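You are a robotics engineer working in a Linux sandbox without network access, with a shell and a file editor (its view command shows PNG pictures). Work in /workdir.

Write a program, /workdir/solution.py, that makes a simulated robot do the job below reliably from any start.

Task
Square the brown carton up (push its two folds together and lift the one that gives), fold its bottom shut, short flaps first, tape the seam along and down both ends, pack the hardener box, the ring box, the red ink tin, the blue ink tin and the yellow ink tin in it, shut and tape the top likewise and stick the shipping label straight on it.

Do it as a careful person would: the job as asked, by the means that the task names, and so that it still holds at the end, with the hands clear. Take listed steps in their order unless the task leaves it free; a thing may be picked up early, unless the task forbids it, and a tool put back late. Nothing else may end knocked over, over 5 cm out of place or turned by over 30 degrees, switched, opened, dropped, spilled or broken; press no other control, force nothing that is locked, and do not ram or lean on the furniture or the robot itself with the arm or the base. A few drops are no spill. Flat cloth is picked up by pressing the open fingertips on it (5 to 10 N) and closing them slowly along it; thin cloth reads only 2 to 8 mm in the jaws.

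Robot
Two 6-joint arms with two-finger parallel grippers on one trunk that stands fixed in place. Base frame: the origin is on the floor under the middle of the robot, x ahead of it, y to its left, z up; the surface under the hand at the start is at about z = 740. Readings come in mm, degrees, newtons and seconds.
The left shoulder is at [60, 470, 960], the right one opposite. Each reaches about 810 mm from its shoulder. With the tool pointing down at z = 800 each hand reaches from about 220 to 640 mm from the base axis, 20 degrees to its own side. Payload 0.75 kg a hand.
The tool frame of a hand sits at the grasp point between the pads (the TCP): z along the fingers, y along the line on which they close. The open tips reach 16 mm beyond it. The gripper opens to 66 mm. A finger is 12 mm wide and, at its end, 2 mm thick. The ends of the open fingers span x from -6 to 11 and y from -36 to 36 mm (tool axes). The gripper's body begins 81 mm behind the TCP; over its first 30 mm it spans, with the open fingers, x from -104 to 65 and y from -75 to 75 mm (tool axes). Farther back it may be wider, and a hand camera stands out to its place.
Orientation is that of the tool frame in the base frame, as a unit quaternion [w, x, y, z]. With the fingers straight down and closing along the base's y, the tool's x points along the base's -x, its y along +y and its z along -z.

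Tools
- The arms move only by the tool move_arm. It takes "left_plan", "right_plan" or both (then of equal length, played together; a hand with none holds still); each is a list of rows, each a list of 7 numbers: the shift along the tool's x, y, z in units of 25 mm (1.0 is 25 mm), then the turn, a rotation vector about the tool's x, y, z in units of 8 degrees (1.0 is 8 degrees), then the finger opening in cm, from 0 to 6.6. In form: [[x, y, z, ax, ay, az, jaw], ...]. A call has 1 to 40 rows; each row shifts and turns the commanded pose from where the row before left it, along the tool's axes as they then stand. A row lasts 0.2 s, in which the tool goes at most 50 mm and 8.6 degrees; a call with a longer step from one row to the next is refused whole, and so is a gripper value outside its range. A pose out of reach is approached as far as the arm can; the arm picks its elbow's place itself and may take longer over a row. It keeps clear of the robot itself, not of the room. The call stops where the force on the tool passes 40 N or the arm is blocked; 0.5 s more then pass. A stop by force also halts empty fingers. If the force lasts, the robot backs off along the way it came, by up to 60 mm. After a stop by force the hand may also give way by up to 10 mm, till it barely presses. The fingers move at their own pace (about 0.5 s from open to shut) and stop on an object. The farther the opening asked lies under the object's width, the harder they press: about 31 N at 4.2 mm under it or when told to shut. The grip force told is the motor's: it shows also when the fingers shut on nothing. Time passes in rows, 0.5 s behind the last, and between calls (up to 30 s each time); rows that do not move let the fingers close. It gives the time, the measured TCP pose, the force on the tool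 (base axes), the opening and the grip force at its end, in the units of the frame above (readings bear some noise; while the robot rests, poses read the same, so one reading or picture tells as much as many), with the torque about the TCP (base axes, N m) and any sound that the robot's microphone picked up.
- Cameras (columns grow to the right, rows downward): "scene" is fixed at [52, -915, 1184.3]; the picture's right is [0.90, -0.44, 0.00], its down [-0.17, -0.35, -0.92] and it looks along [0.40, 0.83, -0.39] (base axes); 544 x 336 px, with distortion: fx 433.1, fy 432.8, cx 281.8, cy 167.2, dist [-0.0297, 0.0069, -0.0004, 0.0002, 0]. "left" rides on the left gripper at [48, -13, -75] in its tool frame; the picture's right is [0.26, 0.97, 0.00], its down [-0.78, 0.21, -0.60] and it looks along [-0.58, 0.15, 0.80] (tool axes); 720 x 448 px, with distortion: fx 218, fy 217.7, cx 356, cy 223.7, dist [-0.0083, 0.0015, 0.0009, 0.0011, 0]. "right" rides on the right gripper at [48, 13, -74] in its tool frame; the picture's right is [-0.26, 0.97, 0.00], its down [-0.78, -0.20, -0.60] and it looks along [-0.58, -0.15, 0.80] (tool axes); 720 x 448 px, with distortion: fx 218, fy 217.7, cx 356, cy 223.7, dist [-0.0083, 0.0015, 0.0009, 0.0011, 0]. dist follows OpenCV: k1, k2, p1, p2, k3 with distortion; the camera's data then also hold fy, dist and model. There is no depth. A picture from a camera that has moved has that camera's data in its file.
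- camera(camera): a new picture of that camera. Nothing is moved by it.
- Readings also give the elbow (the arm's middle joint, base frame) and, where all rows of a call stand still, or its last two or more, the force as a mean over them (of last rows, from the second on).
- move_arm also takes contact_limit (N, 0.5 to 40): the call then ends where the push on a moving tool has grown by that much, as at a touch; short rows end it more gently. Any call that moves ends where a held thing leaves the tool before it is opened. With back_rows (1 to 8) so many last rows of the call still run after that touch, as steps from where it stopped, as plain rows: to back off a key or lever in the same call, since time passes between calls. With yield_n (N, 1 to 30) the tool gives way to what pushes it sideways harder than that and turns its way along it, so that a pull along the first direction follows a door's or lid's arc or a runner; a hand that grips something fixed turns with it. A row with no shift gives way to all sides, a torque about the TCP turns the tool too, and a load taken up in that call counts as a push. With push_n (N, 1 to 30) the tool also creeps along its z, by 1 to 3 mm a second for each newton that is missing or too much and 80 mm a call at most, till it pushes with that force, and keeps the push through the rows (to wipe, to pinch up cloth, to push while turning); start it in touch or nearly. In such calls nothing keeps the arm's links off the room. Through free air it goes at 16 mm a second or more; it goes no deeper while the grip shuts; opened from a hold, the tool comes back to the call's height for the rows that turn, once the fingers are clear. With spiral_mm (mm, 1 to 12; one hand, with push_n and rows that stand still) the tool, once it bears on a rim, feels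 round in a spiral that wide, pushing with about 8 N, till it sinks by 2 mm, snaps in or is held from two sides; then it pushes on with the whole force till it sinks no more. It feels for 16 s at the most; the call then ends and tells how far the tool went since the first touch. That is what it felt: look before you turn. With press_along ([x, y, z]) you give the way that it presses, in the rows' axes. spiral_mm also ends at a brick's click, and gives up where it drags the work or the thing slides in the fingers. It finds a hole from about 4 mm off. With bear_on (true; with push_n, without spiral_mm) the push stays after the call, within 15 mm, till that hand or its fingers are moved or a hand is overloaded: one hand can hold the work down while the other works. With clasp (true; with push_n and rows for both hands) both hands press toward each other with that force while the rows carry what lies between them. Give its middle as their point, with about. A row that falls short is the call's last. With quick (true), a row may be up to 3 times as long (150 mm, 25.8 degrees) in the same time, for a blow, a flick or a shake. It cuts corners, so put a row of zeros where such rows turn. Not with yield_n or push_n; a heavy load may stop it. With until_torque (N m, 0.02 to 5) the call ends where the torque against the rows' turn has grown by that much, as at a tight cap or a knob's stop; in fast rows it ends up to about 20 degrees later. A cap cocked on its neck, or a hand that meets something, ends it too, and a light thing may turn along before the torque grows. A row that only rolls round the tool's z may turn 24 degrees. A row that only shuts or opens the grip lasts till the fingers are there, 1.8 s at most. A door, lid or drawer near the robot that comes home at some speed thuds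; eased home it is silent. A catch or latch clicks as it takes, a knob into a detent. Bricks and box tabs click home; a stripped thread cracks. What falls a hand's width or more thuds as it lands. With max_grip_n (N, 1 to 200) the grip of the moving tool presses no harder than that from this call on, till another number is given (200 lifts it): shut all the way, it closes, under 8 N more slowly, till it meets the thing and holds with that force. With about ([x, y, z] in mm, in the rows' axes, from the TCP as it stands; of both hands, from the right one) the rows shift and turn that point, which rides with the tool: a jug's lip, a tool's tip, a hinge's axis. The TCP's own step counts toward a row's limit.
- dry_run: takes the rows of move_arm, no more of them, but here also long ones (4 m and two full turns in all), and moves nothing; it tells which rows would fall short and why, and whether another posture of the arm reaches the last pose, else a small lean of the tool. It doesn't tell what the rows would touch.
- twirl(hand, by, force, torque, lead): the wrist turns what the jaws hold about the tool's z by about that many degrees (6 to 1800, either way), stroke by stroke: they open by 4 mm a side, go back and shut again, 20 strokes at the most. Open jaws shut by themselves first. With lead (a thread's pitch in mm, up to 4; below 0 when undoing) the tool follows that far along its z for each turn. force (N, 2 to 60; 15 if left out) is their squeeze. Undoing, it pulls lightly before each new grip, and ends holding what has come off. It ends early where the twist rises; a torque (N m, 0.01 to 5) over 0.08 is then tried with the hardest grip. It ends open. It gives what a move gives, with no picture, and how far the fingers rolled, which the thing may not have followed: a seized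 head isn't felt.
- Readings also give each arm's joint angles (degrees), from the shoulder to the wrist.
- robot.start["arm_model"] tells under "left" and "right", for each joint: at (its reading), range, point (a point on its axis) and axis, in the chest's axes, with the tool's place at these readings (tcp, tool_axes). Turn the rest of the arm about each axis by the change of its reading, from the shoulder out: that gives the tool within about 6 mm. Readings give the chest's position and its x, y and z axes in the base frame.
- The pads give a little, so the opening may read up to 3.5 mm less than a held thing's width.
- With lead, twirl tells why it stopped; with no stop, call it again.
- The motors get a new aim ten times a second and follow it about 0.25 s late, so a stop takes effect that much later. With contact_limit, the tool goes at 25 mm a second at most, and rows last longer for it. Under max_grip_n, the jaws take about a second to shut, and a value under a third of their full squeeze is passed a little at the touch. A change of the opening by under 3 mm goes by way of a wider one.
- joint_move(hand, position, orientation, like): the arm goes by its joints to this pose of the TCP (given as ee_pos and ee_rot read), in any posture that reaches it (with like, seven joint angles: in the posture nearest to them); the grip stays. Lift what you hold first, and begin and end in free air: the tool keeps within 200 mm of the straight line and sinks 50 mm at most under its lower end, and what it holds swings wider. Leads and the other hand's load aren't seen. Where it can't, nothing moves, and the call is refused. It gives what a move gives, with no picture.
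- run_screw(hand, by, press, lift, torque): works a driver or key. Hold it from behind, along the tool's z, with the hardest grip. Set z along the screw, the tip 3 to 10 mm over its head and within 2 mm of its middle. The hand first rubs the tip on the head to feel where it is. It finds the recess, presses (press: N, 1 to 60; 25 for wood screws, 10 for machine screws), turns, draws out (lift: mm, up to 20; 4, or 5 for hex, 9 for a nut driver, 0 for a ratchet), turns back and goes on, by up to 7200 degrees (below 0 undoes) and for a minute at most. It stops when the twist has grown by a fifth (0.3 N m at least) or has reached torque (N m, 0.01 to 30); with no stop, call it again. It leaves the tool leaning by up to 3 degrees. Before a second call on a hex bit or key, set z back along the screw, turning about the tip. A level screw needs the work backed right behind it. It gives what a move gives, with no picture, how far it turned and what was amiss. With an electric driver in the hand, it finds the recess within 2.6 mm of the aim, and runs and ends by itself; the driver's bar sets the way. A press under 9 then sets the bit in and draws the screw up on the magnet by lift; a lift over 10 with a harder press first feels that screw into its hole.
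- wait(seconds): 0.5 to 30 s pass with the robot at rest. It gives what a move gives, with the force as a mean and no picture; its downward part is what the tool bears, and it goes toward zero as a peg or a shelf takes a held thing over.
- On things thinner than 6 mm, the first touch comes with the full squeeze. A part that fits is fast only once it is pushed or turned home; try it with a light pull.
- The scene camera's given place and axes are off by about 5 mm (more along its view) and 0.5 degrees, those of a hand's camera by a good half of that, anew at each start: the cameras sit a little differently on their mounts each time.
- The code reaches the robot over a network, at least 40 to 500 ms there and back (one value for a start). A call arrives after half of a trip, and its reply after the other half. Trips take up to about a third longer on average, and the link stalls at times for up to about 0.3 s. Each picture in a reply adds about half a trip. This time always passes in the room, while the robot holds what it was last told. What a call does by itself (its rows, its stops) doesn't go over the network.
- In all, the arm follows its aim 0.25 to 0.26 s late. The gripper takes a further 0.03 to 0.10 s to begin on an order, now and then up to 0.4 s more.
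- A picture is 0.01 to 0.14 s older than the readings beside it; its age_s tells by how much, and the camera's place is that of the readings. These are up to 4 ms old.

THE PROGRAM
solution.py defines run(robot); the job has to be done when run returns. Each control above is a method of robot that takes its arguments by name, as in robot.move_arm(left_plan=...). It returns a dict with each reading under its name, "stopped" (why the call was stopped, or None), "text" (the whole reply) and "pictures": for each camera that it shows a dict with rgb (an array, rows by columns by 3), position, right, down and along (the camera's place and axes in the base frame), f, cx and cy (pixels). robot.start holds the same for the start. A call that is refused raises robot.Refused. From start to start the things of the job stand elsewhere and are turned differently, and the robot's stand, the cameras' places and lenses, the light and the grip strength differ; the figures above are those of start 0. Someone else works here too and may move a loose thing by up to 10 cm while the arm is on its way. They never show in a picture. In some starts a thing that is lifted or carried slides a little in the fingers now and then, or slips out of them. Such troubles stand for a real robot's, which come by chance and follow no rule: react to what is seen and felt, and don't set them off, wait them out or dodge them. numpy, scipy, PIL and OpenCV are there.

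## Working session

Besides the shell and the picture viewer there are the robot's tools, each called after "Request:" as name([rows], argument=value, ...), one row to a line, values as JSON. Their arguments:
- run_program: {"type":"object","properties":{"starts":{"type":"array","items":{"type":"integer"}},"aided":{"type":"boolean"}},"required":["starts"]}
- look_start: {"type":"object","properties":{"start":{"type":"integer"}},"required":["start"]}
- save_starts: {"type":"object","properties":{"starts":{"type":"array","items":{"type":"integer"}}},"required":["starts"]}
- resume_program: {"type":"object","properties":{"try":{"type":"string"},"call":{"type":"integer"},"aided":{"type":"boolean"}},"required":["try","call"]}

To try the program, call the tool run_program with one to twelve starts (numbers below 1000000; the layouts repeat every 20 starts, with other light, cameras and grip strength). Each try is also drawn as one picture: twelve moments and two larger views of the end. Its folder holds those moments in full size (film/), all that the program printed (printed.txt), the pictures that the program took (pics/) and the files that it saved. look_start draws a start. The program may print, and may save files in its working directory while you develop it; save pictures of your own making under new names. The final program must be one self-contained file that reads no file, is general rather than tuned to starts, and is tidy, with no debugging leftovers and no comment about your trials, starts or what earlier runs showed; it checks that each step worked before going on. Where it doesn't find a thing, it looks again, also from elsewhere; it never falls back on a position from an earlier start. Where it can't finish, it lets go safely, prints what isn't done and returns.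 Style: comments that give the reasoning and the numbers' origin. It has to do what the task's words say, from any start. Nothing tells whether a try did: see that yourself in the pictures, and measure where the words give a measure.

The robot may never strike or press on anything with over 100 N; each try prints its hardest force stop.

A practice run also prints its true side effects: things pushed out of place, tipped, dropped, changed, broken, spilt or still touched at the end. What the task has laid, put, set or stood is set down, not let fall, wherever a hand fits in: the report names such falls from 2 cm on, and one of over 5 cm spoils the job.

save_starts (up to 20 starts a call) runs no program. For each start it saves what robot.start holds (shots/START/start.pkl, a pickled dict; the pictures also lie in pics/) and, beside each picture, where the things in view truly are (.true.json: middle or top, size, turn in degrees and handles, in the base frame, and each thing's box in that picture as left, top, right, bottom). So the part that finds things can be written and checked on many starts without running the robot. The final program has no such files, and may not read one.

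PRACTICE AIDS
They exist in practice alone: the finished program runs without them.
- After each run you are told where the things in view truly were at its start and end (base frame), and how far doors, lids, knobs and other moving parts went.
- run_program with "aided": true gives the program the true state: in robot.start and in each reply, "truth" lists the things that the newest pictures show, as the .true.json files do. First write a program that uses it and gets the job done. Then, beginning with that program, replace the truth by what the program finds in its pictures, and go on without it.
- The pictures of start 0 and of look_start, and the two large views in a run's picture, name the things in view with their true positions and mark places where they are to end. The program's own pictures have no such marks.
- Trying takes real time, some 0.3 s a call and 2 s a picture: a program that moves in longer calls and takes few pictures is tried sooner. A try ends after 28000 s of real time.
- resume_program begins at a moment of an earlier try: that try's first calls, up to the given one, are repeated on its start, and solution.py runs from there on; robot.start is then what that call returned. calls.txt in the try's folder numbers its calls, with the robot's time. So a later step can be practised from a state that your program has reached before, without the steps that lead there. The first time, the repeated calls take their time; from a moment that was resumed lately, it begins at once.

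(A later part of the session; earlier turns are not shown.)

```bash
cd /workdir && cat src/p_job.py && cat src/h_survey.py && cat final.sh build.sh
```

```text
# ----------------------------------------------------------------------------------------------
# The job
# ----------------------------------------------------------------------------------------------

def shut_short_flaps(bench):
    """If the second pinch feels wrong too, the long flaps will show whether the short ones are in."""
    for _ in range(3):
        if fold_short_flaps(bench, taping_place(bench, bench.carton)) and min(bench.carton.upper[:2]) > 70:
            return


def shut_long_flaps(bench):
    """From 36 degrees on, the open fingers can span both flaps and hold them down."""
    for _ in range(3):
        if min(bench.carton.upper[2:]) > 37:
            return
        bend_long_flaps(bench, 89)
    if min(bench.carton.upper[2:]) < 34:
        raise Trouble("the long flaps do not shut")


def tape_end(bench):
    """The first strip counts if its two tails were both heard and seen, a later one if either."""
    for strip in range(3):
        if bench.tails_heard is None:
            if taping_room(bench, bench.carton, GUN_SWUNG[1])[0] < -2:
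                move_carton(bench, taping_place(bench, bench.carton))
            shut_long_flaps(bench)
            take_gun(bench)
            bench.tails_heard = tape_seam(bench)
            put_gun_back(bench)
        holding, seen = tape_shown(bench)
        heard, bench.tails_heard = bench.tails_heard, None
        if holding and (heard or seen if strip else heard and seen):
            return
    raise Trouble("the tape does not hold the seam")


def tidy_up(bench):
    if bench.gun_fallen and not bench.rig.right.load:
        take_gun(bench)
    if bench.rig.right.load:
        put_gun_back(bench)


def let_go(bench):
    """After trouble: ease off, draw both hands up, and set down what they still hold."""
    rig = bench.rig
    for arm in rig.arms.values():
        arm.bias = np.zeros(6)
        if arm.held is None:
            arm.jaw = min(arm.width + 20, OPEN)
        with suppress(Trouble):
            rig.move(**{arm.side: arm.pose}, step=8)
            for _ in range(4):
                if gap_to_blocks(balls_of(arm), [TABLE_BLOCK, *bench.blocks(bench.gun)]) < 25:
                    rig.move(**{arm.side: arm.goal.ahead(-12).moved(30 * Z)}, step=10)
    with suppress(Trouble):
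        if bench.in_hand and not lost(bench):
            put_aside(bench)
    with suppress(Trouble):
        if rig.right.load and not holds_gun(rig.right):
            find_fallen_gun(bench)
        if rig.right.load or bench.tails_heard is not None:
            tidy_up(bench)


STEPS = [("finding the things", Bench.survey), ("making room", clear_space), ("squaring the carton up", square_up),
         ("turning its bottom up", stand_on_end), ("folding the bottom's short flaps", shut_short_flaps),
         ("folding its long flaps", shut_long_flaps), ("taping the bottom", tape_end),
         ("turning the carton upright", turn_upright), ("opening it wide", flare), ("packing the five items", pack),
         ("folding the top's short flaps", shut_short_flaps), ("folding its long flaps", shut_long_flaps),
         ("taping the top", tape_end), ("sticking the label on", stick_label), ("putting the tape gun back", tidy_up)]


def done(bench, step):
    """Each step goes on from where things stand, so after trouble it can be tried again."""
    for _ in range(4):
        try:
            step(bench)
            return True
        except Trouble as trouble:
            print(f"Trouble: {trouble}.")
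            trace()
            let_go(bench)
    return False


def run(robot):
    bench = Bench(Rig(robot))
    for k, (_, step) in enumerate(STEPS):
        if not done(bench, step):
            print("Not done: " + ", ".join(name for name, _ in STEPS[k:]) + ".")
            return
    print("The carton is packed, taped at bottom and top, and labelled.")


# ----------------------------------------------------------------------------------------------
# Survey and calibration
# ----------------------------------------------------------------------------------------------

# The ends of the open fingers as the hands' own cameras show them.
FINGER_ENDS = [np.array([(x, side * (OPEN / 2 + y), z) for z, xs, ys in ((18.5, (-3, 7.1), (1, 2.5)), (-14, (-9.4, 15), (1, 12.3)))
                         for x in xs for y in ys]) for side in (-1, 1)]


def whiten(rig, views):
    """Take the light grey table as each camera's white."""
    spots = np.array([(x, y, TABLE) for x in range(320, 600, 10) for y in range(-700, 350, 10)])
    for camera in rig.white:
        colours = []
        for view in views:
            if view.camera == camera:
                pixels = view.project(spots)
                colours.append(sample(view.rgb, pixels)[view.inside(pixels) & (sample(view.free, pixels) > 0.99)])
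        colours = np.vstack(colours)
        low, high = colours.min(1), colours.max(1)
        rig.white[camera] = np.median(colours[(low > 0.75 * high) & (low > 90) & (high < 250)], axis=0)


def portrait(views):
    """The fingers against a bright ground: each pixel at its brightest in the views of one hand."""
    view = copy.copy(views[0])
    view.rgb, view.paints = np.max([v.rgb for v in views], axis=0), {}
    view.free = np.ones_like(view.free)
    return view


def calibrate(rig, views, place):
    """Fit the errors of joints and camera mounts, with the flat carton's place, to its outline.
    The spreads are the sizes that such errors are said to have."""
    joints, sag, base, mount = [1.2] * 3 + [2.5] * 3, [0.1, 0.15, 0.5, 0.3], [5, 5, 5, 0.3, 0.3], [2, 2, 3] + [0.2] * 3
    spread = [30, 30, 8] + 2 * (joints + sag + base + mount) + [5, 5, 10, 0.5, 0.5, 0.5]

    portraits = [portrait([view for view in views if view.camera == side]) for side in SIDES]

    def parts(numbers):
        _, left, right, scene = np.split(numbers, [3, 24, 45])
        for arm, own in ((rig.left, left), (rig.right, right)):
            arm.offsets, arm.sag = own[:6], np.r_[0, own[6:10], 0]
            arm.base = Pose(own[10:13]).turned(from_rotvec(np.r_[own[13:15], 0]), SHOULDER[arm.side])
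            rig.mounts[arm.side] = Pose(own[15:18], from_rotvec(own[18:]))
        rig.mounts["scene"] = Pose(scene[:3], from_rotvec(scene[3:]))
        for view in views + portraits:
            view.place()
        return ([(views, "card", [on_table(*numbers[:3]) @ solid for solid in FLAT])]
                + [([view], "dark", [view.tool @ end for end in FINGER_ENDS]) for view in portraits])

    numbers, agreement = fit(parts, np.r_[place, np.zeros(48)], spread, [STAND_BLOCK],
                             reaches=(45, 30, 20, 12, 7, 4, 4))
    parts(numbers)
    return numbers[:3], agreement


def table_corner(views):
    """A frame in the table's near left corner, x along its left edge."""
    plan = Plan(views, "light", TABLE, x=(60, 760), y=(-820, 800))
    light = plan.image > 0
    near = np.argmax(light.mean(1) > 0.3 * light.mean(1).max())
    left = np.argmax(np.cumsum((light[near:].mean(0) - 0.5) * (plan.points[0, :, 1] > 200)))
    # Tiles keep each piece of the outline ahead of the cameras.
    tiles = [slab((x, x + 100), (y - 100, y), (0, 0)) for x, y in [(x, 0) for x in range(100, 500, 100)]
             + [(0, y) for y in range(0, -1100, -100)]]
    numbers, _ = fit(lambda numbers: [(views, "light", [on_table(*numbers) @ tile for tile in tiles])],
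                     [*plan.points[near, left, :2], 0], [20, 20, 2], [STAND_BLOCK], reaches=(25, 12, 6))
    return on_table(*numbers)


# Tool places (x, y, z) and attitudes from which the hands see the whole table. They differ in
# every joint, so that the calibration can tell the joints' errors apart.
SURVEY = {"left": [(250, 50, 1000, 15, 150, 180), (250, 300, 950, 60, 90, 150), (450, 250, 1050, 15, 330, 90),
                   (500, 250, 1000, 60, 60, 60), (250, -50, 900, 60, 60, 60), (400, 250, 1050, 30, 180, 0),
                   (350, -50, 1000, 30, 180, 330), (250, 200, 1000, 60, 180, 330)],
          "right": [(500, -300, 950, 15, 180, 60), (450, -200, 1000, 45, 270, 150), (300, -150, 900, 45, 90, 270),
                    (350, -300, 950, 60, 150, 270), (200, -300, 1050, 45, 180, 0), (350, -650, 1100, 0, 0, 180),
                    (220, -580, 1000, 55, 240, 230), (350, -550, 1050, 45, 270, 150)]}
# Until they are found, low things may be anywhere and the leaflet anywhere at the back.
UNKNOWN = [block(Pose(), (0, 900), (-900, 900), (700, 830)), block(Pose(), (620, 900), (-600, 100), (700, 1020))]
SIGHT = rot_y(-8) @ Z       # the middle of the part of a hand's picture that the fingers leave free


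class Bench:
    """What is where on the table."""

    def __init__(self, rig):
        self.rig = rig
        self.hardener = small_box("hardener box", "orange", 120, 36, 32)
        self.ring_box = small_box("ring box", "green", 75, 56, 24)
        self.tins = [ink_tin(paint) for paint in ("red", "blue", "yellow")]
        self.items = [self.ring_box, *self.tins, self.hardener]
        self.carton, self.gun, self.feeder, self.leaflet = flat_carton(), TapeGun(), label_feeder(), leaflet()
        self.table = None
        self.false_alarm = False            # the last look took the carton for moved, and a better one did not
        self.gun_home = None                # where the gun lay
        self.gun_fallen = False             # it has slipped out of the hand since it lay there
        self.gun_grip = None                # the tool in the held gun's frame
        self.gun_shift = np.zeros(3)        # how far the loaded hand is off its reading
        self.tails_heard = None             # of a strip that is laid but not yet looked at
        self.in_hand = self.item_grasp = None       # the item in the left hand, and the tool in its frame
        self.packed = []

    def blocks(self, *without):
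        things = [self.carton, self.gun, self.feeder, self.leaflet, *self.items]
        return [part for thing in things if thing.pose and thing not in (*without, *self.packed, self.in_hand) for part in thing.blocks]

    def inset(self, point):
        """How far a point lies inside the table's near and left edges."""
        x, y, _ = self.table.inv() @ point
        return min(x, -y)

    def survey(self):
        rig, views = self.rig, []
        for places in zip(*SURVEY.values()):
            travel(rig, UNKNOWN, **{side: Pose(place[:3], attitude(*place[3:])) for side, place in zip(SIDES, places)})
            views += [rig.look(side) for side in SIDES]
        views.append(rig.look("scene"))
        whiten(rig, views)
        place, _ = Plan(views, "card", TABLE + 10).match(FLAT, self.carton.yaws)
        place, agreement = calibrate(rig, views, place)
        note("calibration", (agreement,))
        if agreement < 0.75:
            raise Trouble("the flat carton was not seen clearly")
        self.carton.pose, self.table = on_table(*place), table_corner(views)
        # The gun and the red tin share a colour, as do the leaflet's pictures and the carton.
        left, right, back = dict(y=(-250, 560)), dict(x=(130, 850), y=(-850, -250)), dict(x=(place[0] + 170, 950))
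        for thing, area in [(self.leaflet, back), (self.feeder, left), (self.gun, right), *[(i, left) for i in self.items]]:
            thing.pose, agreement = thing.sought(views, **area)
            if agreement < 0.35:
                self.find(thing, **area)

    def viewpoint(self, arm, target, azimuth, lean, distance, others=None, sight=None):
        """Joint angles at which a hand's camera looks at a point, from about the given side."""
        options, blocks = [], self.blocks()
        for swerve, tilt, spin, nearer in product((0, -30, 30, -60, 60), (0, -15, 15), range(0, 360, 90), (0, 60)):
            R = attitude(lean + tilt, azimuth + swerve, azimuth + swerve + spin)
            R, way = (R, R @ SIGHT) if sight is None else (R @ axes(sight, X).T, R[:, 2])
            pose = touching(target - (distance - nearer) * way, R, arm.eye.p)
            room, q = ease(arm, [pose], blocks, held=arm.held, others=others)
            cost = (abs(swerve) + 2 * abs(tilt) + nearer / 2 + spin % 180 / 3 + np.abs(q - arm.q).max() / 5) / 20
            options.append((min(room, 20) - cost, q))
        return best(options, "look", -10)[0]

    def view_from(self, arm, target, azimuth, lean, distance):
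        others = balls_of(self.rig.right if arm is self.rig.left else self.rig.left)
        travel(self.rig, self.blocks(), **{arm.side: self.viewpoint(arm, target, azimuth, lean, distance, others)})
        return self.rig.look(arm.side)

    def find(self, thing, **area):
        """Look for a thing from several sides, round where it was last seen."""
        middle = thing.blocks[0][0].p
        arm = self.rig.left if middle[1] > -50 else self.rig.right
        area = area or dict(x=(middle[0] - 220, middle[0] + 220), y=(middle[1] - 300, middle[1] + 300))
        views = [self.rig.look("scene")] if arm is self.rig.right else []
        for swerve, lean in ((0, 30), (70, 30), (-70, 30), (0, 5), (140, 20)):
            with suppress(Trouble):
                views.append(self.view_from(arm, middle, homeward(arm, middle) + swerve, lean, 380))
                pose, agreement = thing.sought(views, self.blocks(thing), **area)
                note("find", (agreement, pose))
                if agreement > thing.sure:
                    thing.pose = pose
                    return
        raise Trouble(f"the {thing.name} was not found")

    def stayed(self, thing, views, within=8.0):
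        """Bring a thing's pose up to date from close by. False if it is not where it was."""
        before = thing.pose
        pose, agreement = thing.fitted(views, before, self.blocks(thing))
        note(thing.name, (agreement, pose.p - before.p))
        if agreement < 0.4:
            self.find(thing)
            return False
        thing.pose = pose
        return np.linalg.norm(pose.p - before.p) < within and abs(wrap(pose.yaw - before.yaw)) < within

    def views_round(self, target, swerves=(0, 40), lean=40, distance=400):
        """Pictures of a point from all three cameras, the hands' so far round from their shoulders.
        A hand that holds the tape gun stays where it is."""
        rig, ends = self.rig, {}
        others = balls_of(rig.right) if rig.right.load else None
        for arm, swerve in zip(rig.arms.values(), swerves):
            if not arm.load:
                ends[arm.side] = self.viewpoint(arm, target, homeward(arm, target) + swerve, lean, distance, others)
                others = balls_of(arm, ends[arm.side])
        travel(rig, self.blocks(), **ends)
        for arm in rig.arms.values():
            if arm.held is None and arm.jaw < OPEN:
                rig.grip(arm, OPEN)
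        return [rig.look(camera) for camera in rig.mounts]

    def sight_carton(self, model, starts, spread, views=()):
        """Find the numbers, near one of the starts, for which model(numbers) is the carton as it
        now stands. Unless the given views show that, the hands go and look."""
        def solids(numbers):
            return [corners(part) for part in model(numbers).blocks]

        self.carton = model(starts[0])
        blocks = [STAND_BLOCK, *self.blocks(self.carton)]
        for swerves in (None, (0, 40), (-40, 80))[not views:]:
            if swerves:
                views = [*views, *self.views_round(self.carton.pose.p, swerves)]
            for rough, start in product((False, True), starts):
                guess = cover_best(views, "taped card", solids, start, 3 * np.array(spread)) if rough else start
                numbers, agreement = fit(lambda numbers: [(views, "taped card", solids(numbers))], guess, spread, blocks)
                note("carton", (agreement, numbers))
                if agreement > 0.62:
                    self.carton = model(numbers)
                    return numbers
        raise Trouble("the carton does not stand as it should")

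    def sight_standing(self, flaps=(3, 3, 3, 3), views=()):
        """Bring the standing carton up to date; `flaps` is how uncertain its upper flaps' angles are."""
        carton = self.carton

        def model(numbers):
            return carton.but(pose=Pose((*numbers[:2], carton.pose.p[2]), rot_z(numbers[2])),
                              shear=numbers[3], upper=numbers[4:])

        self.sight_carton(model, [[*carton.place, carton.shear, *carton.upper]], [20, 20, 8, 4, *flaps], views)
        tell("seen")
        return self.carton

    def carton_stayed(self, views=None):
        """A last look before the carton is touched, good to about 5 mm. False, with the carton
        found anew, if it is not where it was."""
        carton, views = self.carton, views or [self.rig.look(camera) for camera in self.rig.mounts]
        if isinstance(carton, Thing):
            return self.stayed(carton, views, within=13)

        def model(numbers):
            return carton.but(pose=carton.pose.moved([*numbers[:2], 0]).turned(rot_z(numbers[2])))

        numbers, agreement = fit(lambda numbers: [(views, "taped card", [corners(part) for part in model(numbers).blocks])],
                                 np.zeros(3), [10, 10, 4], [STAND_BLOCK, *self.blocks(carton)], reaches=(15, 9, 5, 4))
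        note("carton still", (agreement, numbers))
        if agreement > 0.45 and np.linalg.norm(numbers * (1, 1, 2)) < 8 or self.false_alarm:
            self.false_alarm = False
            return True
        self.false_alarm = np.linalg.norm(self.sight_carton(model, [np.zeros(3)], [30, 30, 8])) < 6
        return False
#!/bin/bash
# final.sh : the clean program -> solution.py
cd /workdir; cat src/[a-y]_*.py | grep -vE '^\s*(note|tell|trace|ishow|gshow|lshow|say|checkpoint)\(.*\)$' > solution.py
python3 -m py_compile solution.py; grep -nE '\b(note|tell|trace|ishow|gshow|lshow|say|checkpoint)\(' solution.py; python3 -m pyflakes solution.py 2>/dev/null; wc -l solution.py
#!/bin/bash
# build.sh exp/foo.py : library parts + dev wrapper + experiment -> solution.py
cd /workdir; cat src/[a-c]_*.py $(ls src/[d-y]_*.py 2>/dev/null) src/dev.py "$@" > solution.py; python3 -m py_compile solution.py
```

```bash
cd /workdir && cat src/b_robot.py src/d_room.py
```

```text
# ----------------------------------------------------------------------------------------------
# The arms
# ----------------------------------------------------------------------------------------------

SIDES = ("left", "right")
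OPEN = 66.0
TIP = 16.0                      # the fingertips lie this far beyond the TCP
HEEL, TOE = vec(-3.5, 0, TIP), vec(8, 0, TIP)       # their two corners

# A joint stops short of its command by its friction (degrees, from command minus reading in slow
# free moves); the two lifting joints also hang a little below it.
FRICTION = vec(0.22, 0.6, 0.52, 0.15, 0.12, 0.35)
DROOP = vec(0, -0.2, -0.1, 0, 0, 0)
# Degrees that a joint gives per N m (command minus reading against the force, pushing on things).
COMPLIANCE = vec(0.75, 0.28, 0.25, 0.55, 0.33, 3.0)


class Trouble(Exception):
    """A step could not be done."""


class Slipped(Trouble):
    """A thing has left the hand."""

    def __init__(self, thing):
        super().__init__(f"the {thing.name} slipped out of the hand")


def gravity_torques(side, q):
    """N m about each joint from the weight of three links of about 0.8 kg."""
    tool, points, joint_axes = chain(side, q)
    shoulder, elbow, wrist = points[1:4]
    middles = [(1, shoulder + 0.72 * (elbow - shoulder)), (2, elbow + 0.62 * (wrist - elbow)),
               (5, wrist + 0.5 * (tool.p - wrist))]
    torques = np.zeros(6)
    for last, middle in middles:
        about = (np.cross((middle - points) / 1000, -8.0 * Z) * joint_axes).sum(1)
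        torques[:last + 1] += about[:last + 1]
    return torques


def camera_pose(picture):
    return Pose(picture["position"], axes(picture["along"], picture["right"]))


class Arm:
    """One arm. `pose` and `goal` are where the tool truly is and is meant to be; `aim` is the
    pose that the robot has been commanded, which leads the goal by the friction and by `bias`."""

    def __init__(self, side, reply):
        self.side = side
        self.offsets = np.zeros(6)          # true joint angle minus reading
        self.sag = np.zeros(6)              # the same, per N m of the arm's weight
        self.base = Pose()                  # how the whole arm is off its given place
        self.bias = np.zeros(6)
        self.lead = np.zeros(6)
        self.touch_point = TIP * Z          # where the tool touches the work (tool frame)
        self.load, self.load_point = 0.0, np.zeros(3)
        self.held = None                    # balls round what the hand holds (tool frame)
        self.jaw = OPEN
        self.read(reply)
        self.restart()
        self.eye = self.aim.inv() @ camera_pose(reply["pictures"][side])

    def read(self, reply):
        """The tool's pose reads steadier than the joint angles, so these only pick the posture."""
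        s = self.side
        tool = Pose(reply[s + "_ee_pos"], Rotation.from_quat(np.roll(reply[s + "_ee_rot"], -1)).as_matrix())
        angles = np.delete(np.array(reply[s + "_joint angles"], float), 2)
        off = forward(s, angles)
        twist = np.r_[np.degrees(tool.p - off.p) / 1000, rotvec(tool.R @ off.R.T)]
        self.q = angles + np.linalg.pinv(jacobian(s, angles), 0.01) @ twist
        self.force = np.array(reply.get(s + "_mean force", reply[s + "_wrist_force"]), float)
        self.width = reply[s + "_width"]

    def restart(self):
        """After a stop the robot takes the measured pose as its command."""
        self.goal_q = self.q.copy()
        self.push = np.zeros(3)
        self.aim = forward(self.side, self.q)

    def error(self, q):
        return self.offsets + self.sag * gravity_torques(self.side, q)

    def true(self, q):
        return self.base @ forward(self.side, q + self.error(q))

    @property
    def pose(self):
        return self.true(self.q)

    @property
    def goal(self):
        return self.true(self.goal_q)

    def joints_for(self, pose, near=None):
        q = inverse(self.side, self.base.inv() @ pose, near)
        return q - self.error(q)

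    def give(self, q, force, at):
        """How far the joints give when the tool's point `at` pushes with a force."""
        lever = forward(self.side, q).R @ at / 1000
        return COMPLIANCE * (jacobian(self.side, q).T @ np.r_[force, np.cross(lever, force)])

    def shortfall(self):
        """What the touch point lacks of its goal (mm), and the push that would make up for it."""
        lack = self.goal @ self.touch_point - self.pose @ self.touch_point
        here = forward(self.side, self.q) @ self.touch_point
        yields = np.column_stack([forward(self.side, self.q + self.give(self.q, force, self.touch_point))
                                  @ self.touch_point - here for force in (X, Y, Z)])
        # The added 1 mm/N keeps the push small along a stretched arm, which hardly yields.
        return lack, np.linalg.solve(yields + np.eye(3), lack)

    def row_to(self, q, push):
        """The row that takes the command on to joint angles q, pushing with a force."""
        self.lead = np.clip(self.lead + 4 * (q - self.goal_q), -FRICTION, FRICTION)
        self.goal_q, self.push = q, push
        ahead = (self.lead + DROOP + self.bias + self.give(q, push, self.touch_point)
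                 + self.give(q, self.load * Z, self.load_point))
        step = self.aim.inv() @ forward(self.side, q + ahead)
        step = Pose().toward(step, 1 / max(1, np.linalg.norm(step.p) / 49, np.linalg.norm(rotvec(step.R)) / 8.5))
        self.aim = self.aim @ step
        return [*map(float, step.p / 25), *map(float, rotvec(step.R) / 8), self.jaw / 10]


class Press(Pose):
    """A goal at which the tool also pushes with a force (N, base axes)."""

    def __init__(self, pose, force):
        super().__init__(pose.p, pose.R)
        self.force = np.array(force, float)


class Swing:
    """A goal that is reached by turning the joints evenly, not along a straight line."""

    def __init__(self, pose, near=None):
        self.pose, self.near = pose, near


class Rig:
    def __init__(self, robot):
        self.robot = robot
        self.arms = {side: Arm(side, robot.start) for side in SIDES}
        self.left, self.right = self.arms["left"], self.arms["right"]
        self.mounts = {camera: Pose() for camera in (*SIDES, "scene")}      # true pose in the told one
        self.white = {camera: np.full(3, 200.0) for camera in self.mounts}  # the table's colour
        self.heard = ""

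    def leg(self, arm, q, goal, count):
        """Joint angles of `count` rows from q to a goal."""
        parts = np.arange(1, count + 1) / count
        if isinstance(goal, Swing):
            goal = arm.joints_for(goal.pose, goal.near)
        if not isinstance(goal, Pose):
            return [q + part * (goal - q) for part in parts]
        start, track = arm.true(q), []
        for part in parts:
            q = arm.joints_for(start.toward(goal, part), q)
            track.append(q)
        return track

    def move(self, left=None, right=None, step=36.0, turn=6.5, **options):
        """Take one or both hands through their goals together, by at most `step` mm and `turn`
        degrees a row (the rest up to the robot's 50 mm and 8.6 degrees is for the friction lead).
        Gives the reason if the robot stopped on the way."""
        ways = {self.arms[s]: w if isinstance(w, list) else [w]
                for s, w in zip(SIDES, (left, right)) if w is not None}
        tracks = {arm: [(arm.goal_q, arm.push)] for arm in ways}
        for k in range(max(map(len, ways.values()))):
            goals = {arm: way[min(k, len(way) - 1)] for arm, way in ways.items()}
            pushes = {arm: getattr(goal, "force", np.zeros(3)) for arm, goal in goals.items()}
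            count = int(1 + max(np.linalg.norm(pushes[arm] - tracks[arm][-1][1]) for arm in ways) // 5)
            while True:
                legs = {arm: self.leg(arm, tracks[arm][-1][0], goals[arm], count) for arm in ways}
                excess = 0.0
                for arm, leg in legs.items():
                    poses = [forward(arm.side, q) for q in [tracks[arm][-1][0]] + leg]
                    for a, b in zip(poses, poses[1:]):
                        excess = max(excess, np.linalg.norm(b.p - a.p) / step,
                                     np.linalg.norm(rotvec(a.R.T @ b.R)) / turn)
                if excess <= 1.02:
                    break
                count = max(count + 1, int(count * excess))
            for arm, leg in legs.items():
                tracks[arm] += zip(leg, np.linspace(tracks[arm][-1][1], pushes[arm], count + 1)[1:])
        for arm, track in tracks.items():
            worst = min((q for q, _ in track[1:]), key=joint_margin)
            if joint_margin(worst) < 0.5:
                raise Trouble(f"the {arm.side} arm does not reach {forward(arm.side, worst).p.round()} ({worst.round()})")
        first = 1
        while first < len(track):
            stopped = self.send({arm: track[first:first + 40] for arm, track in tracks.items()}, options)
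            if not stopped:
                first += 40
            elif "left the tool" in stopped and all(arm.held is None for arm in tracks):
                # The robot also stops when a flap gives way between the jaws.
                first += int(re.search(r"row (\d+)", stopped)[1])
            else:
                return stopped
        return None

    def work(self, limit=8.0, within=5.0, step=10.0, **ways):
        """Like move, against work that resists: the arms yield by up to 7 mm a newton, so after
        each goal they push harder, by `limit` N at most, toward what they lack of it."""
        extra = {side: np.zeros(3) for side in ways}
        for goals in zip(*ways.values()):
            for _ in range(3):
                self.move(step=step, **{side: Press(goal, getattr(goal, "force", 0) + extra[side])
                                        for side, goal in zip(ways, goals)})
                worst = 0.0
                for side in ways:
                    lack, push = self.arms[side].shortfall()
                    worst = max(worst, np.linalg.norm(lack))
                    extra[side] += 0.9 * push
                    extra[side] /= max(1, np.linalg.norm(extra[side]) / limit)
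                note("work", (worst, *extra.values()))
                if worst < within:
                    break
        return worst

    def send(self, tracks, options):
        before = {arm: (arm.aim, arm.goal_q, arm.push) for arm in tracks}
        plans = {arm.side + "_plan": [arm.row_to(*row) for row in track] for arm, track in tracks.items()}
        try:
            reply = self.robot.move_arm(**plans, **options)
        except self.robot.Refused as refusal:
            for arm in tracks:
                arm.aim, arm.goal_q, arm.push = before[arm]
            raise Trouble(f"a move was refused ({refusal})")
        for arm in self.arms.values():
            arm.read(reply)
        self.heard += str(reply.get("heard", ""))
        stopped = reply["stopped"] or ("out of reach" if "out of reach" in reply["text"] else None)
        if stopped:
            for arm in self.arms.values():
                arm.restart()
        return stopped

    def by_joints(self, arm, q):
        aim = forward(arm.side, q)
        try:
            arm.read(self.robot.joint_move(hand=arm.side, position=aim.p.tolist(), like=np.insert(q, 2, 0).tolist(),
                                           orientation=np.roll(Rotation.from_matrix(aim.R).as_quat(), 1).tolist()))
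        except self.robot.Refused as refusal:
            raise Trouble(f"a move was refused ({refusal})")
        arm.aim, arm.goal_q = aim, q

    def stay(self, arm, rows=1, **options):
        return self.send({arm: [(arm.goal_q, arm.push)] * rows}, options)

    def settle(self, *arms, within=2.0, tries=2):
        """In free air: make up for what the joints still lack of their goal."""
        for _ in range(tries):
            off = [arm for arm in arms if np.linalg.norm(arm.pose.p - arm.goal.p) > within
                   or np.abs(arm.q - arm.goal_q).max() > 0.4 * within]
            if not off:
                return
            tracks = {}
            for arm in off:
                lack = arm.goal_q - arm.q
                arm.bias += 0.6 * np.clip(lack, -4, 4)
                tracks[arm] = [(arm.q + lack / 2, arm.push), (arm.goal_q, arm.push)]
                arm.goal_q = arm.q
            self.send(tracks, {})

    def grip(self, arm, opening, **options):
        arm.jaw = opening
        self.stay(arm, **options)
        return arm.width

    def look(self, camera):
        return View(self, camera, self.robot.camera(camera=camera)["pictures"][camera])


# ----------------------------------------------------------------------------------------------
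# Clearance: the arms are sets of balls, everything else a set of blocks.
# ----------------------------------------------------------------------------------------------

def block(frame, x, y, z):
    """A block from its extents along a frame's axes, as (pose of its middle, half sizes)."""
    low, high = np.sort(np.array([x, y, z], float), axis=1).T
    return frame @ Pose((low + high) / 2), (high - low) / 2


TABLE_BLOCK = block(Pose(), (0, 1500), (-1500, 1500), (TABLE - 300, TABLE))
STAND_BLOCK = block(Pose(), (-300, 170), (-700, 700), (500, 833))


def hand_balls(side, opening):
    """x, y, z and radius in the tool frame, measured in pictures of one hand by the other.
    The first FINGER_BALLS of them are the fingers."""
    balls = []
    for z, half_width, r in ((12, 7, 2.5), (3, 10, 4), (-10, 14, 6.5), (-28, 20, 10), (-52, 27, 14)):
        balls += [(a * (half_width - r), b * (opening / 2 + r), z, r) for a in (-1, 1) for b in (-1, 1)]
    balls += [(x, y, -86, 14) for x in (-7, 7) for y in np.linspace(-65, 65, 9)]
    balls += [(x, y, z, 16) for x, z in ((-99, -111), (-104, -119), (-76, -122), (-78, -129)) for y in (-11, 11)]
    balls += [(-52, 0, -125, 16), (-12, 0, -115, 33), (30, 0, -90, 12), (52, 13 * MIRROR[side], -82, 14),
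              (0, 0, -160, 38), (0, 0, -HAND, 40)]
    return np.array(balls, float)


FINGER_BALLS = 20


def arm_balls(side, q, opening, held=None):
    """The balls of the hand, of what it holds and of the two links, in the base frame."""
    tool, points, _ = chain(side, q)
    balls = hand_balls(side, opening)
    if held is not None:
        balls = np.vstack([balls, held])
    links = np.vstack([np.linspace(points[3], points[2], 7)[1:], np.linspace(points[2], points[1], 6)[1:4]])
    return np.vstack([np.column_stack([tool @ balls[:, :3], balls[:, 3]]),
                      np.column_stack([links, np.full(len(links), 40.0)])])


def gap_to_blocks(balls, blocks):
    if not blocks:
        return np.inf
    middles = np.array([pose.p for pose, _ in blocks])
    turns = np.array([pose.R for pose, _ in blocks])
    halves = np.array([half for _, half in blocks])
    beyond = np.abs((balls[None, :, :3] - middles[:, None]) @ turns) - halves[:, None]
    distance = np.linalg.norm(np.maximum(beyond, 0), axis=2) + np.minimum(beyond.max(2), 0)
    return (distance - balls[:, 3]).min()


LATTICE = np.array(list(product((-1, 0, 1), repeat=3)), float)


def gap_of_blocks(blocks, others):
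    """Between two sets of blocks, judged at the corners and at the middles of edges and faces."""
    def specks(these):
        return np.pad(np.vstack([pose @ (LATTICE * half) for pose, half in these]), ((0, 0), (0, 1)))

    return min(gap_to_blocks(specks(blocks), others), gap_to_blocks(specks(others), blocks))


def gap_between(balls, others):
    distance = np.linalg.norm(balls[:, None, :3] - others[None, :, :3], axis=2)
    return (distance - balls[:, None, 3] - others[None, :, 3]).min()


def ease(arm, poses, blocks, opening=OPEN, held=None, touched=(), others=None, near=None):
    """How freely an arm passes through tool poses: the least of its gaps (mm) and joint margins
    (degrees), with the joint angles at the first pose. The fingers may meet the `touched` blocks.
    Of the two wrist postures it takes the better, or the one nearest to `near`."""
    first = inverse(arm.side, poses[0], near)
    flipped = np.r_[first[:3], wrap(first[3] + 180), -first[4], wrap(first[5] + 180)]
    best = None
    for start in ([first, flipped] if near is None else [first]):
        track = [start]
        for pose in poses[1:]:
            q = inverse(arm.side, pose, track[-1])
            track.append(track[-1] + wrap(q - track[-1]))
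        # With the wrist straight, its two rolls line up and must spin to follow a small turn.
        margin = min(min(joint_margin(q - arm.offsets) - 4, abs(q[4])) for q in track)
        if best is None or margin > best[0] + 10 or margin > best[0] < 10:
            best = margin, track
    room, track = best
    for q in track:
        if room < -30:
            break
        balls = arm_balls(arm.side, q, opening, held)
        room = min(room, gap_to_blocks(balls, [STAND_BLOCK, *blocks]),
                   gap_to_blocks(balls[FINGER_BALLS:], [TABLE_BLOCK, *touched]))
        if others is not None:
            room = min(room, gap_between(balls, others) - 10)
    return room, track[0]


# About how far the hand's farthest part goes (mm) for each degree of each joint.
SWEEP = vec(10, 10, 8, 3.5, 3.8, 2)


def in_range(q):
    return np.clip(q, JOINT_MIN + 14, JOINT_MAX - 6)


def route(start, end, gap, wanted=25.0):
    """Joint angles (one row for each arm) to pass on the way from start to end so that gap(q)
    stays over `wanted`; near the two ends it may be as small as it is there. Two trees of free
    moves grow till they meet, and the way through them is then pulled tight, joint by joint."""
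    ends = [(q, gap(q) - 2) for q in (start, end)]
    if gap(end) < 0:
        raise Trouble("an arm has no room where it should go")

    def apart(a, b):
        return np.linalg.norm((a - b) * SWEEP, axis=-1).max(-1)

    def clear(q):
        return gap(q) >= min(wanted, *(there + 0.1 * apart(q, at) for at, there in ends))

    def reach(a, b):
        last = a
        for q in np.linspace(a, b, int(apart(a, b) / 15) + 2)[1:]:
            if not clear(q):
                return last, False
            last = q
        return b, True

    def tightened(way):
        for part, k, joint in product((0.5, 1, 0.5, 0.3), range(1, len(way) - 1), np.ndindex(start.shape)):
            before, trial, after = way[k - 1], way[k].copy(), way[k + 1]
            slack = (before + after - 2 * trial)[joint] / 2
            trial[joint] += part * slack
            if abs(part * slack) > 3 and clear(trial) and reach(trial, before)[1] and reach(trial, after)[1]:
                way[k] = trial
        return way

    if reach(start, end)[1]:
        return [end]
    chance = np.random.default_rng(0)
    trees = [[start]], [[end]]
    for k in range(1500):
        spread = min(10 + k / 3, 90)
        aim = chance.uniform(in_range(np.minimum(start, end) - spread), in_range(np.maximum(start, end) + spread))
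        for tree in (trees[k % 2], trees[1 - k % 2]):
            branch = tree[np.argmin(apart(np.array([branch[-1] for branch in tree]), aim))]
            aim, met = reach(branch[-1], aim)
            tree.append(branch + [aim])
        if met:
            rest, way = trees[0][-1][1:] + trees[1][-1][-2::-1], [start]
            while rest:
                skip = next((i for i in range(len(rest) - 1, 0, -1) if reach(way[-1], rest[i])[1]), 0)
                way.append(rest[skip])
                rest = rest[skip + 1:]
            return tightened(way)[1:]
    raise Trouble("an arm finds no free way")


def balls_of(arm, q=None):
    q = arm.q if q is None else q
    return arm_balls(arm.side, q + arm.offsets, max(arm.jaw, arm.width), arm.held)


def travel(rig, blocks, **ends):
    """Take one or both arms through free air to poses or to joint angles."""
    arms = [rig.arms[side] for side in ends]
    end = np.array([arm.joints_for(e) if isinstance(e, Pose) else e for arm, e in zip(arms, ends.values())])
    resting = [balls_of(arm) for arm in rig.arms.values() if arm not in arms]
    blocks = [TABLE_BLOCK, STAND_BLOCK, *blocks]

    def gap(joints):
        moving = [balls_of(arm, q) for arm, q in zip(arms, joints)]
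        return min(gap_to_blocks(np.vstack(moving), blocks), gap_between(*moving, *resting) - 10)

    def follow(way):
        pace = dict(step=22, turn=4.5) if any(arm.load for arm in arms) else {}
        stopped = rig.move(**pace, **{side: [joints[k] for joints in way] for k, side in enumerate(ends)})
        if stopped:
            raise Trouble(f"an arm was stopped on its way ({stopped})")

    now, way = np.array([arm.goal_q for arm in arms]), []
    for then in route(now, end, gap):
        # Rows cannot take a wrist through straight, so that bit is gone by the joints.
        bend = then[:, 4] - now[:, 4] + 1e-9
        straight, done = -now[:, 4] / bend, np.zeros((len(arms), 1))
        for k in np.argsort(straight):
            if 0 < straight[k] < 1:
                done = np.maximum(done, straight[k] - 7 / abs(bend[k]))
                follow([*way, now + done * (then - now)])
                done[k], way = min(straight[k] + 7 / abs(bend[k]), 1), []
                rig.by_joints(arms[k], (now + done * (then - now))[k])
        now, way = then, [*way, then]
    follow(way)


def attitude(lean, azimuth, spin):
    """The tool pointing down, its x turned to the heading `spin`, then leaned so that its body
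    goes toward the heading `azimuth`."""
    return rot(heading(azimuth + 90), lean) @ axes(-Z, heading(spin))


def homeward(arm, point):
    """The heading from a point to an arm's shoulder."""
    return atan2(*(SHOULDER[arm.side] - point)[1::-1])


def touching(point, R, contact=TIP * Z):
    """The tool pose of orientation R that brings the tool's point `contact` to a place."""
    return Pose(point - R @ contact, R)


def roomiest(options):
    """Of options that each begin with their room."""
    return max(options, key=lambda option: option[0], default=(-np.inf,))


def best(options, what, least=0.0):
    """What follows the room in the roomiest option."""
    choice = roomiest(options)
    note(what, choice)
    if choice[0] < least:
        raise Trouble(f"there is no room to {what}")
    return choice[1:]
```

```bash
cd /workdir && cat src/g_things.py exp/gd1.py exp/all.py && cat src/dev.py
```

```text
# ----------------------------------------------------------------------------------------------
# The things on the table
# ----------------------------------------------------------------------------------------------

def slab(x, y, z):
    return corners(block(Pose(), x, y, z))


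def flat_solids():
    """The flat carton. Its frame sits on the table under the middle of the front wall, x from the
    left fold (-110) to the right one (270). The two end walls slope by 2 degrees. Its dark cut
    edges make it look 0.8 mm larger all round than it is."""
    solids, rim = [], 0.8 * CUBE * (1, 1, 0)
    for left, length, z, rise, hinge in ((-110, 220, 0, 0, LONG_HINGE), (50, 220, 8.8, 0, LONG_HINGE),
                                         (-110, 160, 3.5, 5.3, SHORT_HINGE), (110, 160, 0, 5.3, SHORT_HINGE)):
        frame = Pose((left, 0, z), rot_y(-atan2(rise, length)))
        solids += [frame @ (slab((0, length), (-hinge, hinge), (0, BOARD)) + rim),
                   frame @ (slab((BOARD, length - BOARD), (-hinge - FLAP, hinge + FLAP), (0, BOARD)) + rim)]
    return solids


FLAT = flat_solids()


class Thing:
    """A rigid thing. `looks` lists its paints, each with the solids that wear it; `body` lists
    the extents of the blocks that it fills, in the frame `lean`; `cue` is a stricter paint to
    search the table for. Its frame sits under it, on what it stands on."""

    sure = 0.4      # the share of its outline that must be seen

    def __init__(self, name, looks, body, yaws=(0,), cue=None, lean=Pose()):
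        self.name, self.looks, self.body, self.yaws, self.cue, self.lean = name, looks, body, yaws, cue, lean
        self.pose = None

    @property
    def blocks(self):
        return [block(self.pose @ self.lean, *extents) for extents in self.body]

    @property
    def place(self):
        return vec(*self.pose.p[:2], self.pose.yaw)

    @property
    def size(self):
        return np.ptp(np.array(self.body, float), axis=(0, 2))

    def parts(self, views, pose):
        """Its looks, each with the views that can show it when it lies at about a pose."""
        return [(views, *look) for look in self.looks]

    def fitted(self, views, pose, blocks=(), spread=(15, 15, 0, 0, 0, 10), **options):
        """Its pose near a given one, and how well that agrees with the views. `spread` is how far
        it may lie off along and about the base's axes."""
        spread = np.array(spread, float) * [1, 1, 1, 1, 1, len(self.yaws) > 1]
        free, looks = spread > 0, self.parts(views, pose)

        def placed(numbers):
            change = np.zeros(6)
            change[free] = numbers
            return pose.moved(change[:3]).turned(from_rotvec(change[3:]))

        def parts(numbers):
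            return [(seeing, paint, [placed(numbers) @ solid for solid in solids]) for seeing, paint, solids in looks]

        numbers, agreement = fit(parts, np.zeros(free.sum()), spread[free], [STAND_BLOCK, *blocks], **options)
        return placed(numbers), agreement

    def sought(self, views, blocks=(), **area):
        """Its pose anywhere in an area of the table, and how well that agrees with the views."""
        paint, solids = self.looks[0]
        height = np.mean([solid[:, 2].max() if np.ptp(solid[:, 2]) < 50 else solid[:, 2].mean() for solid in solids])
        place, _ = Plan(views, self.cue or paint, TABLE + height, blocks=blocks, **area).match(solids, self.yaws, rim=12)
        return self.fitted(views, on_table(*place), blocks, reaches=(15, 9, 5, 4))


def flat_carton():
    return Thing("carton", [("card", FLAT)], [((-110, 270), (-130.5, 130.5), (0, 12.3))], range(-180, 0, 3))


def small_box(name, paint, length, width, height):
    extents = (-length / 2, length / 2), (-width / 2, width / 2), (0, height)
    return Thing(name, [(paint, [slab(*extents)])], [extents], range(-90, 90, 6))


def ink_tin(paint):
    """51 mm across and 40 high; its lid is coloured out to a radius of 22.5."""
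    body = [((-x, x), (-y, y), (0, 40)) for x, y in ((25.5, 10), (19.5, 19.5), (10, 25.5))]
    return Thing(f"{paint} ink tin", [(paint, [drum(0, 0, 22.5, [40])])], body, cue={"blue": "bright blue"}.get(paint))


HUB, ROLL = drum(-105.5, 59, 36.5, [55.3]), drum(-105.5, 59, 54.6, [7, 55.5])
# The gun's handle with its rounded edges, and the part of it that a hand that holds it sees.
HANDLE, HANDLE_FRONT = (np.vstack([corner + 4 * SPHERE for corner in slab((end, -166), (26.6, 40.4), (18.4, 40))])
                        for end in (-288, -250))


class TapeGun(Thing):
    """It lies on its side plate, with the roller over the origin and the handle toward -x."""

    sure = 0.53     # on a wrong side, its handle alone gives up to 0.48

    def __init__(self):
        body = [((-160, -51), (5, 113), (0, 58)), ((-292, -160), (23, 45), (0, 46)), ((-60, 12), (-12, 40), (0, 56))]
        super().__init__("tape gun", [("red", [HUB, HANDLE])], body, range(-180, 180, 5))

    def parts(self, views, pose):
        facing = [view for view in views if (pose.inv() @ view.pose.p)[2] > 75]
        return [(facing, "red", [HUB, HANDLE]), ([view for view in views if view not in facing], "red", [HANDLE]),
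                (views, "taped card", [ROLL, drum(0, 0, 12.5, [7, 55.5])])]

    def fitted(self, views, pose, blocks=(), **options):
        plate = [block(pose, x, y, (0, 3)) for x, y in (((-172, -70), (18, 74)), ((-70, 0), (3, 40)))]
        return super().fitted(views, pose, [*blocks, *plate], **options)

    def sought(self, views, blocks=(), **area):
        """After a fall it may lie on any side or lean on something. Then the places at which the
        views agree on red give the handle's line, and each way to lie along it is tried."""
        level, agreement = super().sought(views, blocks, **area)
        if agreement > self.sure:
            return level, agreement
        plans = [Plan(views, "red", TABLE + z, blocks=blocks, **area) for z in range(12, 170, 12)]
        red, options = np.vstack([plan.points[plan.image > 0.6] for plan in plans]), [(agreement, level)]
        if len(red) > 50:
            red = red[np.argsort(np.linalg.norm(red - np.median(red, 0), axis=1))[:-len(red) // 20]]
            line = np.linalg.svd(red - red.mean(0), full_matrices=False)[2][0]
            handle, end = Thing("handle", [("red", [HANDLE])], [], self.yaws), vec(-275, 34, 29)
            for along in (line, -line, line * (1, 1, 0), -line * (1, 1, 0)):
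                rough = touching(red[red @ along < np.percentile(red @ along, 15)].mean(0), axes(along, -Z) @ rot_y(-90), end)
                pose = handle.fitted(views, rough, blocks, spread=(40, 40, 40, 10, 10, 10), reaches=(40, 25, 15, 9))[0]
                for side in range(0, 360, 45 if along[2] else 90):
                    lying = touching(pose @ end, axes(pose.R[:, 0], -Z) @ rot_y(-90) @ rot_x(side), end)
                    for reaches in ((15, 9), (9, 5, 4)):
                        lying, agreement = self.fitted(views, lying, blocks, spread=(20, 20, 20, 8, 8, 8), reaches=reaches)
                    options.append((agreement, lying))
        note("gun options", [option[0] for option in options])
        return roomiest(options)[::-1]


def label_feeder():
    """The origin lies under the label's middle; the label's free end points along -y."""
    deck = [slab((-59, -38), (-27, 79), (75, 75)), slab((38, 59), (-27, 79), (75, 75)), slab((-59, 59), (57, 79), (75, 75))]
    return Thing("label feeder", [("dark", deck), ("light", [slab((-38, 38), (-57, 57), (75, 75))])],
                 [((-60, 60), (-33, 85), (0, 75)), ((-38, 38), (-57, -33), (73, 77))], range(-180, 180, 5))


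def leaflet():
    """A card that leans back by 28 degrees from the origin, known by its two lowest pictures."""
    face = Pose(R=rot_y(-62))
    pictures = [face @ slab((13, 80), (-148, -56), (0, 0)),
                face @ [(87, 115, 0), (67, 54, 0), (41, 54, 0), (14, 85, 0), (36, 146, 0), (62, 146, 0)]]
    return Thing("leaflet", [("taped card", pictures)], [((0, 305), (-210, 210), (-150, 5))], range(-30, 31, 4), lean=face)
Thing.but=lambda s,**k:s
def gtrue(tag):
    if MOCK: return
    rig=DEV['rig']; b=DEV['bench']; t=rig.robot.truth['red tape gun']; P=b.gun.pose
    say('GUN',tag,'true',t['centre'],t['yaw'],t['tilt'],'age',rig.robot.n-t['n'],'| err',P@vec(-141.5,46,29)-DEV['G']@vec(*t['centre']),'%.0f %.0f'%(P.yaw,np.degrees(np.arccos(P.R[2,2]))))
def main(bench):
    rig=bench.rig; arm=rig.right
    steps(bench,'survey','survey'); gtrue('start')
    rng=np.random.default_rng(int(bench.gun.pose.p[0]))
    for k in range(3):
        if not done(bench,take_gun): return
        c=Carton(Pose()).at(365,-85,-26)
        end=taping_room(bench,c,bench.gun_grip)[1]; q=arm.q+rng.uniform(0.3,0.8)*(end-arm.q)
        P=arm.true(q); P=P.moved(vec(-60,-40,max(0,820-(balls_of(arm,q)[:,2]).min())))
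        with suppress(Trouble): travel(rig,bench.blocks(bench.gun),right=arm.joints_for(P,q))
        rig.grip(arm,30); rig.stay(arm,3); rig.grip(arm,0)
        let_go(bench); gtrue('fallen'); checkpoint(f'fallen{k}')
    done(bench,tidy_up); gtrue('end')

def main(bench): steps(bench)


import pickle as _pk, time as _tm
class Logged:
    """Development wrapper: logs every call."""
    def __init__(self, robot, base=0):
        self._r=robot; self.start=robot.start; self.Refused=robot.Refused; self.n=base; self.log=[]; self.truth={}
        self._take(robot.start); self.last=robot.start; self.t0=_tm.time(); self.time=robot.start.get('time',0)
    def _take(self,r):
        if r.get('pictures'): self.fresh=r.get('truth',[])
        for t in r.get('truth',[]):
            self.truth[t['name']]=dict(t,n=self.n) if r.get('pictures') or t['name'] not in self.truth else self.truth[t['name']]
    def __getattr__(self,name):
        f=getattr(self._r,name)
        def call(**kw):
            self.n+=1
            r=f(**kw); self._take(r); self.last=r; self.time=r.get('time',self.time)
            e={k:v for k,v in r.items() if k!='pictures'}
            e['pictures']={}
            for c,p in r.get('pictures',{}).items():
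                fn=f'c{self.n:03d}_{c}.png'
                if not MOCK: cv2.imwrite(fn,p['rgb'][:,:,::-1])
                e['pictures'][c]={**{k:v for k,v in p.items() if k!='rgb'},'file':fn}
            self.log.append(dict(n=self.n,call=name,kw=kw,reply=e,wall=_tm.time()-self.t0))
            for ln in r.get('text','').split('\n'):
                if 'out of reach' in ln: say(ln[:200])
            if r.get('stopped'): say('stopped:',r['stopped'])
            if r.get('heard'): say('heard',r['heard'])
            return r
        return call
    def dump(self):
        _pk.dump(dict(start={k:v for k,v in self.start.items()},log=self.log),open('log.pkl','wb'))
np.set_printoptions(precision=1,suppress=True,linewidth=200)
DEV={}; MOCK=False; RESUME=None
def say(*a):
    r=DEV['rig'].robot; ln=' '.join([f'[{r.n} {r.time:.0f}s]',*[('%.2f'%x if isinstance(x,float) else str(x)) for x in a]])
    if MOCK: print(ln)
    else: open('dev.txt','a').write(ln+'\n')
def note(what,vals):
    say(' .',what,*[f'P{v.p.round()}z{v.R[:,2].round(2).tolist()}y{v.yaw:.0f}' if isinstance(v,Pose) else v.round() if isinstance(v,np.ndarray) and v.size>3 else v for v in vals if isinstance(v,(Pose,np.ndarray,float,int,str))])
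def checkpoint(name):
    rig,bench=DEV['rig'],DEV['bench']; r=rig.robot
    if r.log and r.log[-1]['call']!='move_arm': rig.stay(rig.left)
    memo={}
    def enc(o):
        if isinstance(o,(View,Logged)): return None
        if isinstance(o,dict): return {k:enc(v) for k,v in o.items()}
        if isinstance(o,(list,tuple)): return type(o)(enc(v) for v in o)
        if type(o).__name__ in globals() and hasattr(o,'__dict__'):
            if id(o) not in memo: memo[id(o)]=m={'__class__':type(o).__name__}; m.update(enc(o.__dict__))
            return memo[id(o)]
        return o
    _pk.dump(dict(n=r.n,truth=r.truth,dev=enc(DEV)),open(f'ck_{name}.pkl','wb'))
    say(f'CHECKPOINT {name} wall={_tm.time()-r.t0:.0f}')
def thaw(path):
    d=_pk.load(open('/workdir/runs/'+path,'rb')); memo={}
    def dec(o):
        if isinstance(o,dict) and '__class__' in o:
            if id(o) not in memo:
                memo[id(o)]=x=object.__new__(globals()[o['__class__']]); x.__dict__.update({k:dec(v) for k,v in o.items() if k!='__class__'})
            return memo[id(o)]
        if isinstance(o,dict): return {k:dec(v) for k,v in o.items()}
        if isinstance(o,(list,tuple)): return type(o)(dec(v) for v in o)
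        return o
    return d,dec(d['dev'])
def gauge():
    T=DEV['rig'].robot.truth
    if 'brown carton back wall' in T:
        t=T['brown carton']; b=T['brown carton back wall']
        DEV['G']=DEV['bench'].carton.pose@Pose([1.3,0,0])@on_table(*t['centre'][:2],atan2(b['pivot'][1]-t['centre'][1],b['pivot'][0]-t['centre'][0])).inv()
def tell(tag='',cam=None):
    if MOCK: return
    rig=DEV['rig']; r=rig.robot
    for c in (cam or '').split(): rig.look(c)
    T=r.truth; s=tag+':'
    for a in rig.arms.values(): s+=f' {a.side[0].upper()} err{a.pose.p-a.goal.p} F{a.force.round()} w{a.width:.0f}'
    def now(n):
        n='brown carton '+n
        return ('%.0f'%T[n]['now']+('' if r.n-T[n].get('n',0)<4 else '?')) if n in T else '-'
    if 'G' in DEV and 'brown carton left wall' in T:
        a,b=[DEV['G']@vec(*T[f'brown carton {k} wall']['centre']) for k in SIDES]
        s+=f" | C{((a+b)/2).round()} y{atan2(*(b-a)[1::-1]):.1f}"
        s+=' W '+now('left wall')+'/'+now('right wall')+' B '+' '.join(now(k+' bottom flap') for k in ('left','right','front','back'))+' T '+' '.join(now(k+' top flap') for k in ('left','right','front','back'))
    say(s)
def run(robot):
    if RESUME:
        d,dev=thaw(RESUME); DEV.update(dev); rig=DEV['rig']; rig.robot=Logged(robot,d['n']); rig.robot.truth={**d['truth'],**rig.robot.truth}
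    else:
        DEV['rig']=rig=Rig(Logged(robot)); DEV['bench']=Bench(rig)
    b=DEV['bench']; fresh=Bench(rig)
    for t,f in zip([b.gun,b.feeder,b.leaflet,*b.items],[fresh.gun,fresh.feeder,fresh.leaflet,*fresh.items]): vars(t).update({k:v for k,v in vars(f).items() if k!='pose'})
    b.gun.__class__=TapeGun
    for k,v in vars(fresh).items(): vars(b).setdefault(k,v)
    try: main(DEV['bench'])
    except Exception:
        import traceback; tb='\n'.join(l for l in traceback.format_exc().split('\n') if not l.startswith('    '))[-600:]; MOCK or print(tb); say(tb)
    finally: rig.robot.dump()
def gshow(tag,cams='scene'):
    tell(tag,cams)
    if MOCK: return
    rig=DEV['rig']; b=DEV['bench']; g=rig.robot.truth.get('red tape gun'); P=(rig.right.pose@b.gun_grip.inv()).moved(b.gun_shift)
    say('      roller',b.carton.pose.inv()@(P@ROLLER),'gun err',g and P.inv()@(DEV['G']@vec(*g['centre']))-vec(-141.5,47,29),[t for t in rig.robot.fresh if 'tape' in t['name'] and 'gun' not in t['name']] or '')
def ishow(item=None):
    if MOCK: return
    r=DEV['rig'].robot; b=DEV['bench']; T=r.truth
    if 'G' not in DEV: return
    a,c=[DEV['G']@vec(*T[f'brown carton {k} wall']['centre']) for k in SIDES]; C=Pose((a+c)/2,rot_z(wrap(atan2(*(c-a)[1::-1]),180)))
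    seen={}
    for e in r.log[-3:]:
        for t in e['reply'].get('truth',[]) if e['reply']['pictures'] else []:
            if 'centre' not in t: continue
            p=C.inv()@(DEV['G']@vec(*t['centre']))
            if 'carton' not in t['name'] and abs(p[0])<130 and abs(p[1])<100: seen[tuple(p.round())]=f"{t['name'][:4]}{p.round()}t{t.get('tilt')}"
    say('   true',*seen.values())
def lshow(tag,cams='left right scene'):
    tell(tag,cams)
    if MOCK: return
    rig=DEV['rig']; b=DEV['bench']; g=rig.robot.truth.get('shipping label'); p=DEV['G']@vec(*g['centre'])
    say('      label',rig.robot.n-g['n'],'in carton',b.carton.pose.inv()@p,'in tool',rig.left.pose.inv()@p,{k:v for k,v in g.items() if k not in('name','n','centre')})
def trace():
    import traceback; tb=traceback.format_exc(); say('TROUBLE line ',' '.join(re.findall(r'in (\w+)\n',tb)),tb.strip().split('\n')[-1])
NAMES='survey clear square stood short long taped upright flared packed short2 long2 taped2 label tidy'.split()
def steps(bench,first='survey',last='tidy'):
    for k in range(NAMES.index(first),NAMES.index(last)+1):
        if not done(bench,STEPS[k][1]): print('NOT DONE',NAMES[k]); return
        if k==0: gauge()
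        checkpoint(NAMES[k])
    print('done')
def cshow(tag,want=None,cam='scene'):
    """true pose of the carton against a wanted one"""
    if MOCK: return
    rig=DEV['rig']; rig.look(cam); T={t['name']:t for t in rig.robot.fresh}
    P={k[13:]:DEV['G']@vec(*t['centre']) for k,t in T.items() if k.startswith('brown carton') and 'centre' in t}
    s=tag
    for a in rig.arms.values(): s+=f' {a.side[0].upper()} err{a.pose.p-a.goal.p} rot{rotvec(a.goal.R.T@a.pose.R).round()} F{a.force.round()}'
    for w in ('right','back','left','front'):
        if w+' top flap' in P and w+' bottom flap' in P:
            d=P[w+' bottom flap']-P[w+' top flap']; s+=f' axis el {atan2(d[2],np.hypot(*d[:2])):.0f}'; break
    if want: s+=f' (want {np.degrees(np.arcsin(want.pose.R[2,2])):.0f})'+''.join(f' {w[0]}{(want.pose.inv()@P[w+" wall"]).round()}' for w in ('left','right','back') if w+' wall' in P)
    say(s,'W',*[T[k]['now'] for k in ('brown carton right wall',) if k in T])
```

```bash
cd /workdir && ./final.sh && cp solution.py keep/clean_070.py 2>/dev/null || (mkdir -p keep && cp solution.py keep/clean_070.py); ls keep
```

```text
2719 solution.py
clean_070.py
```

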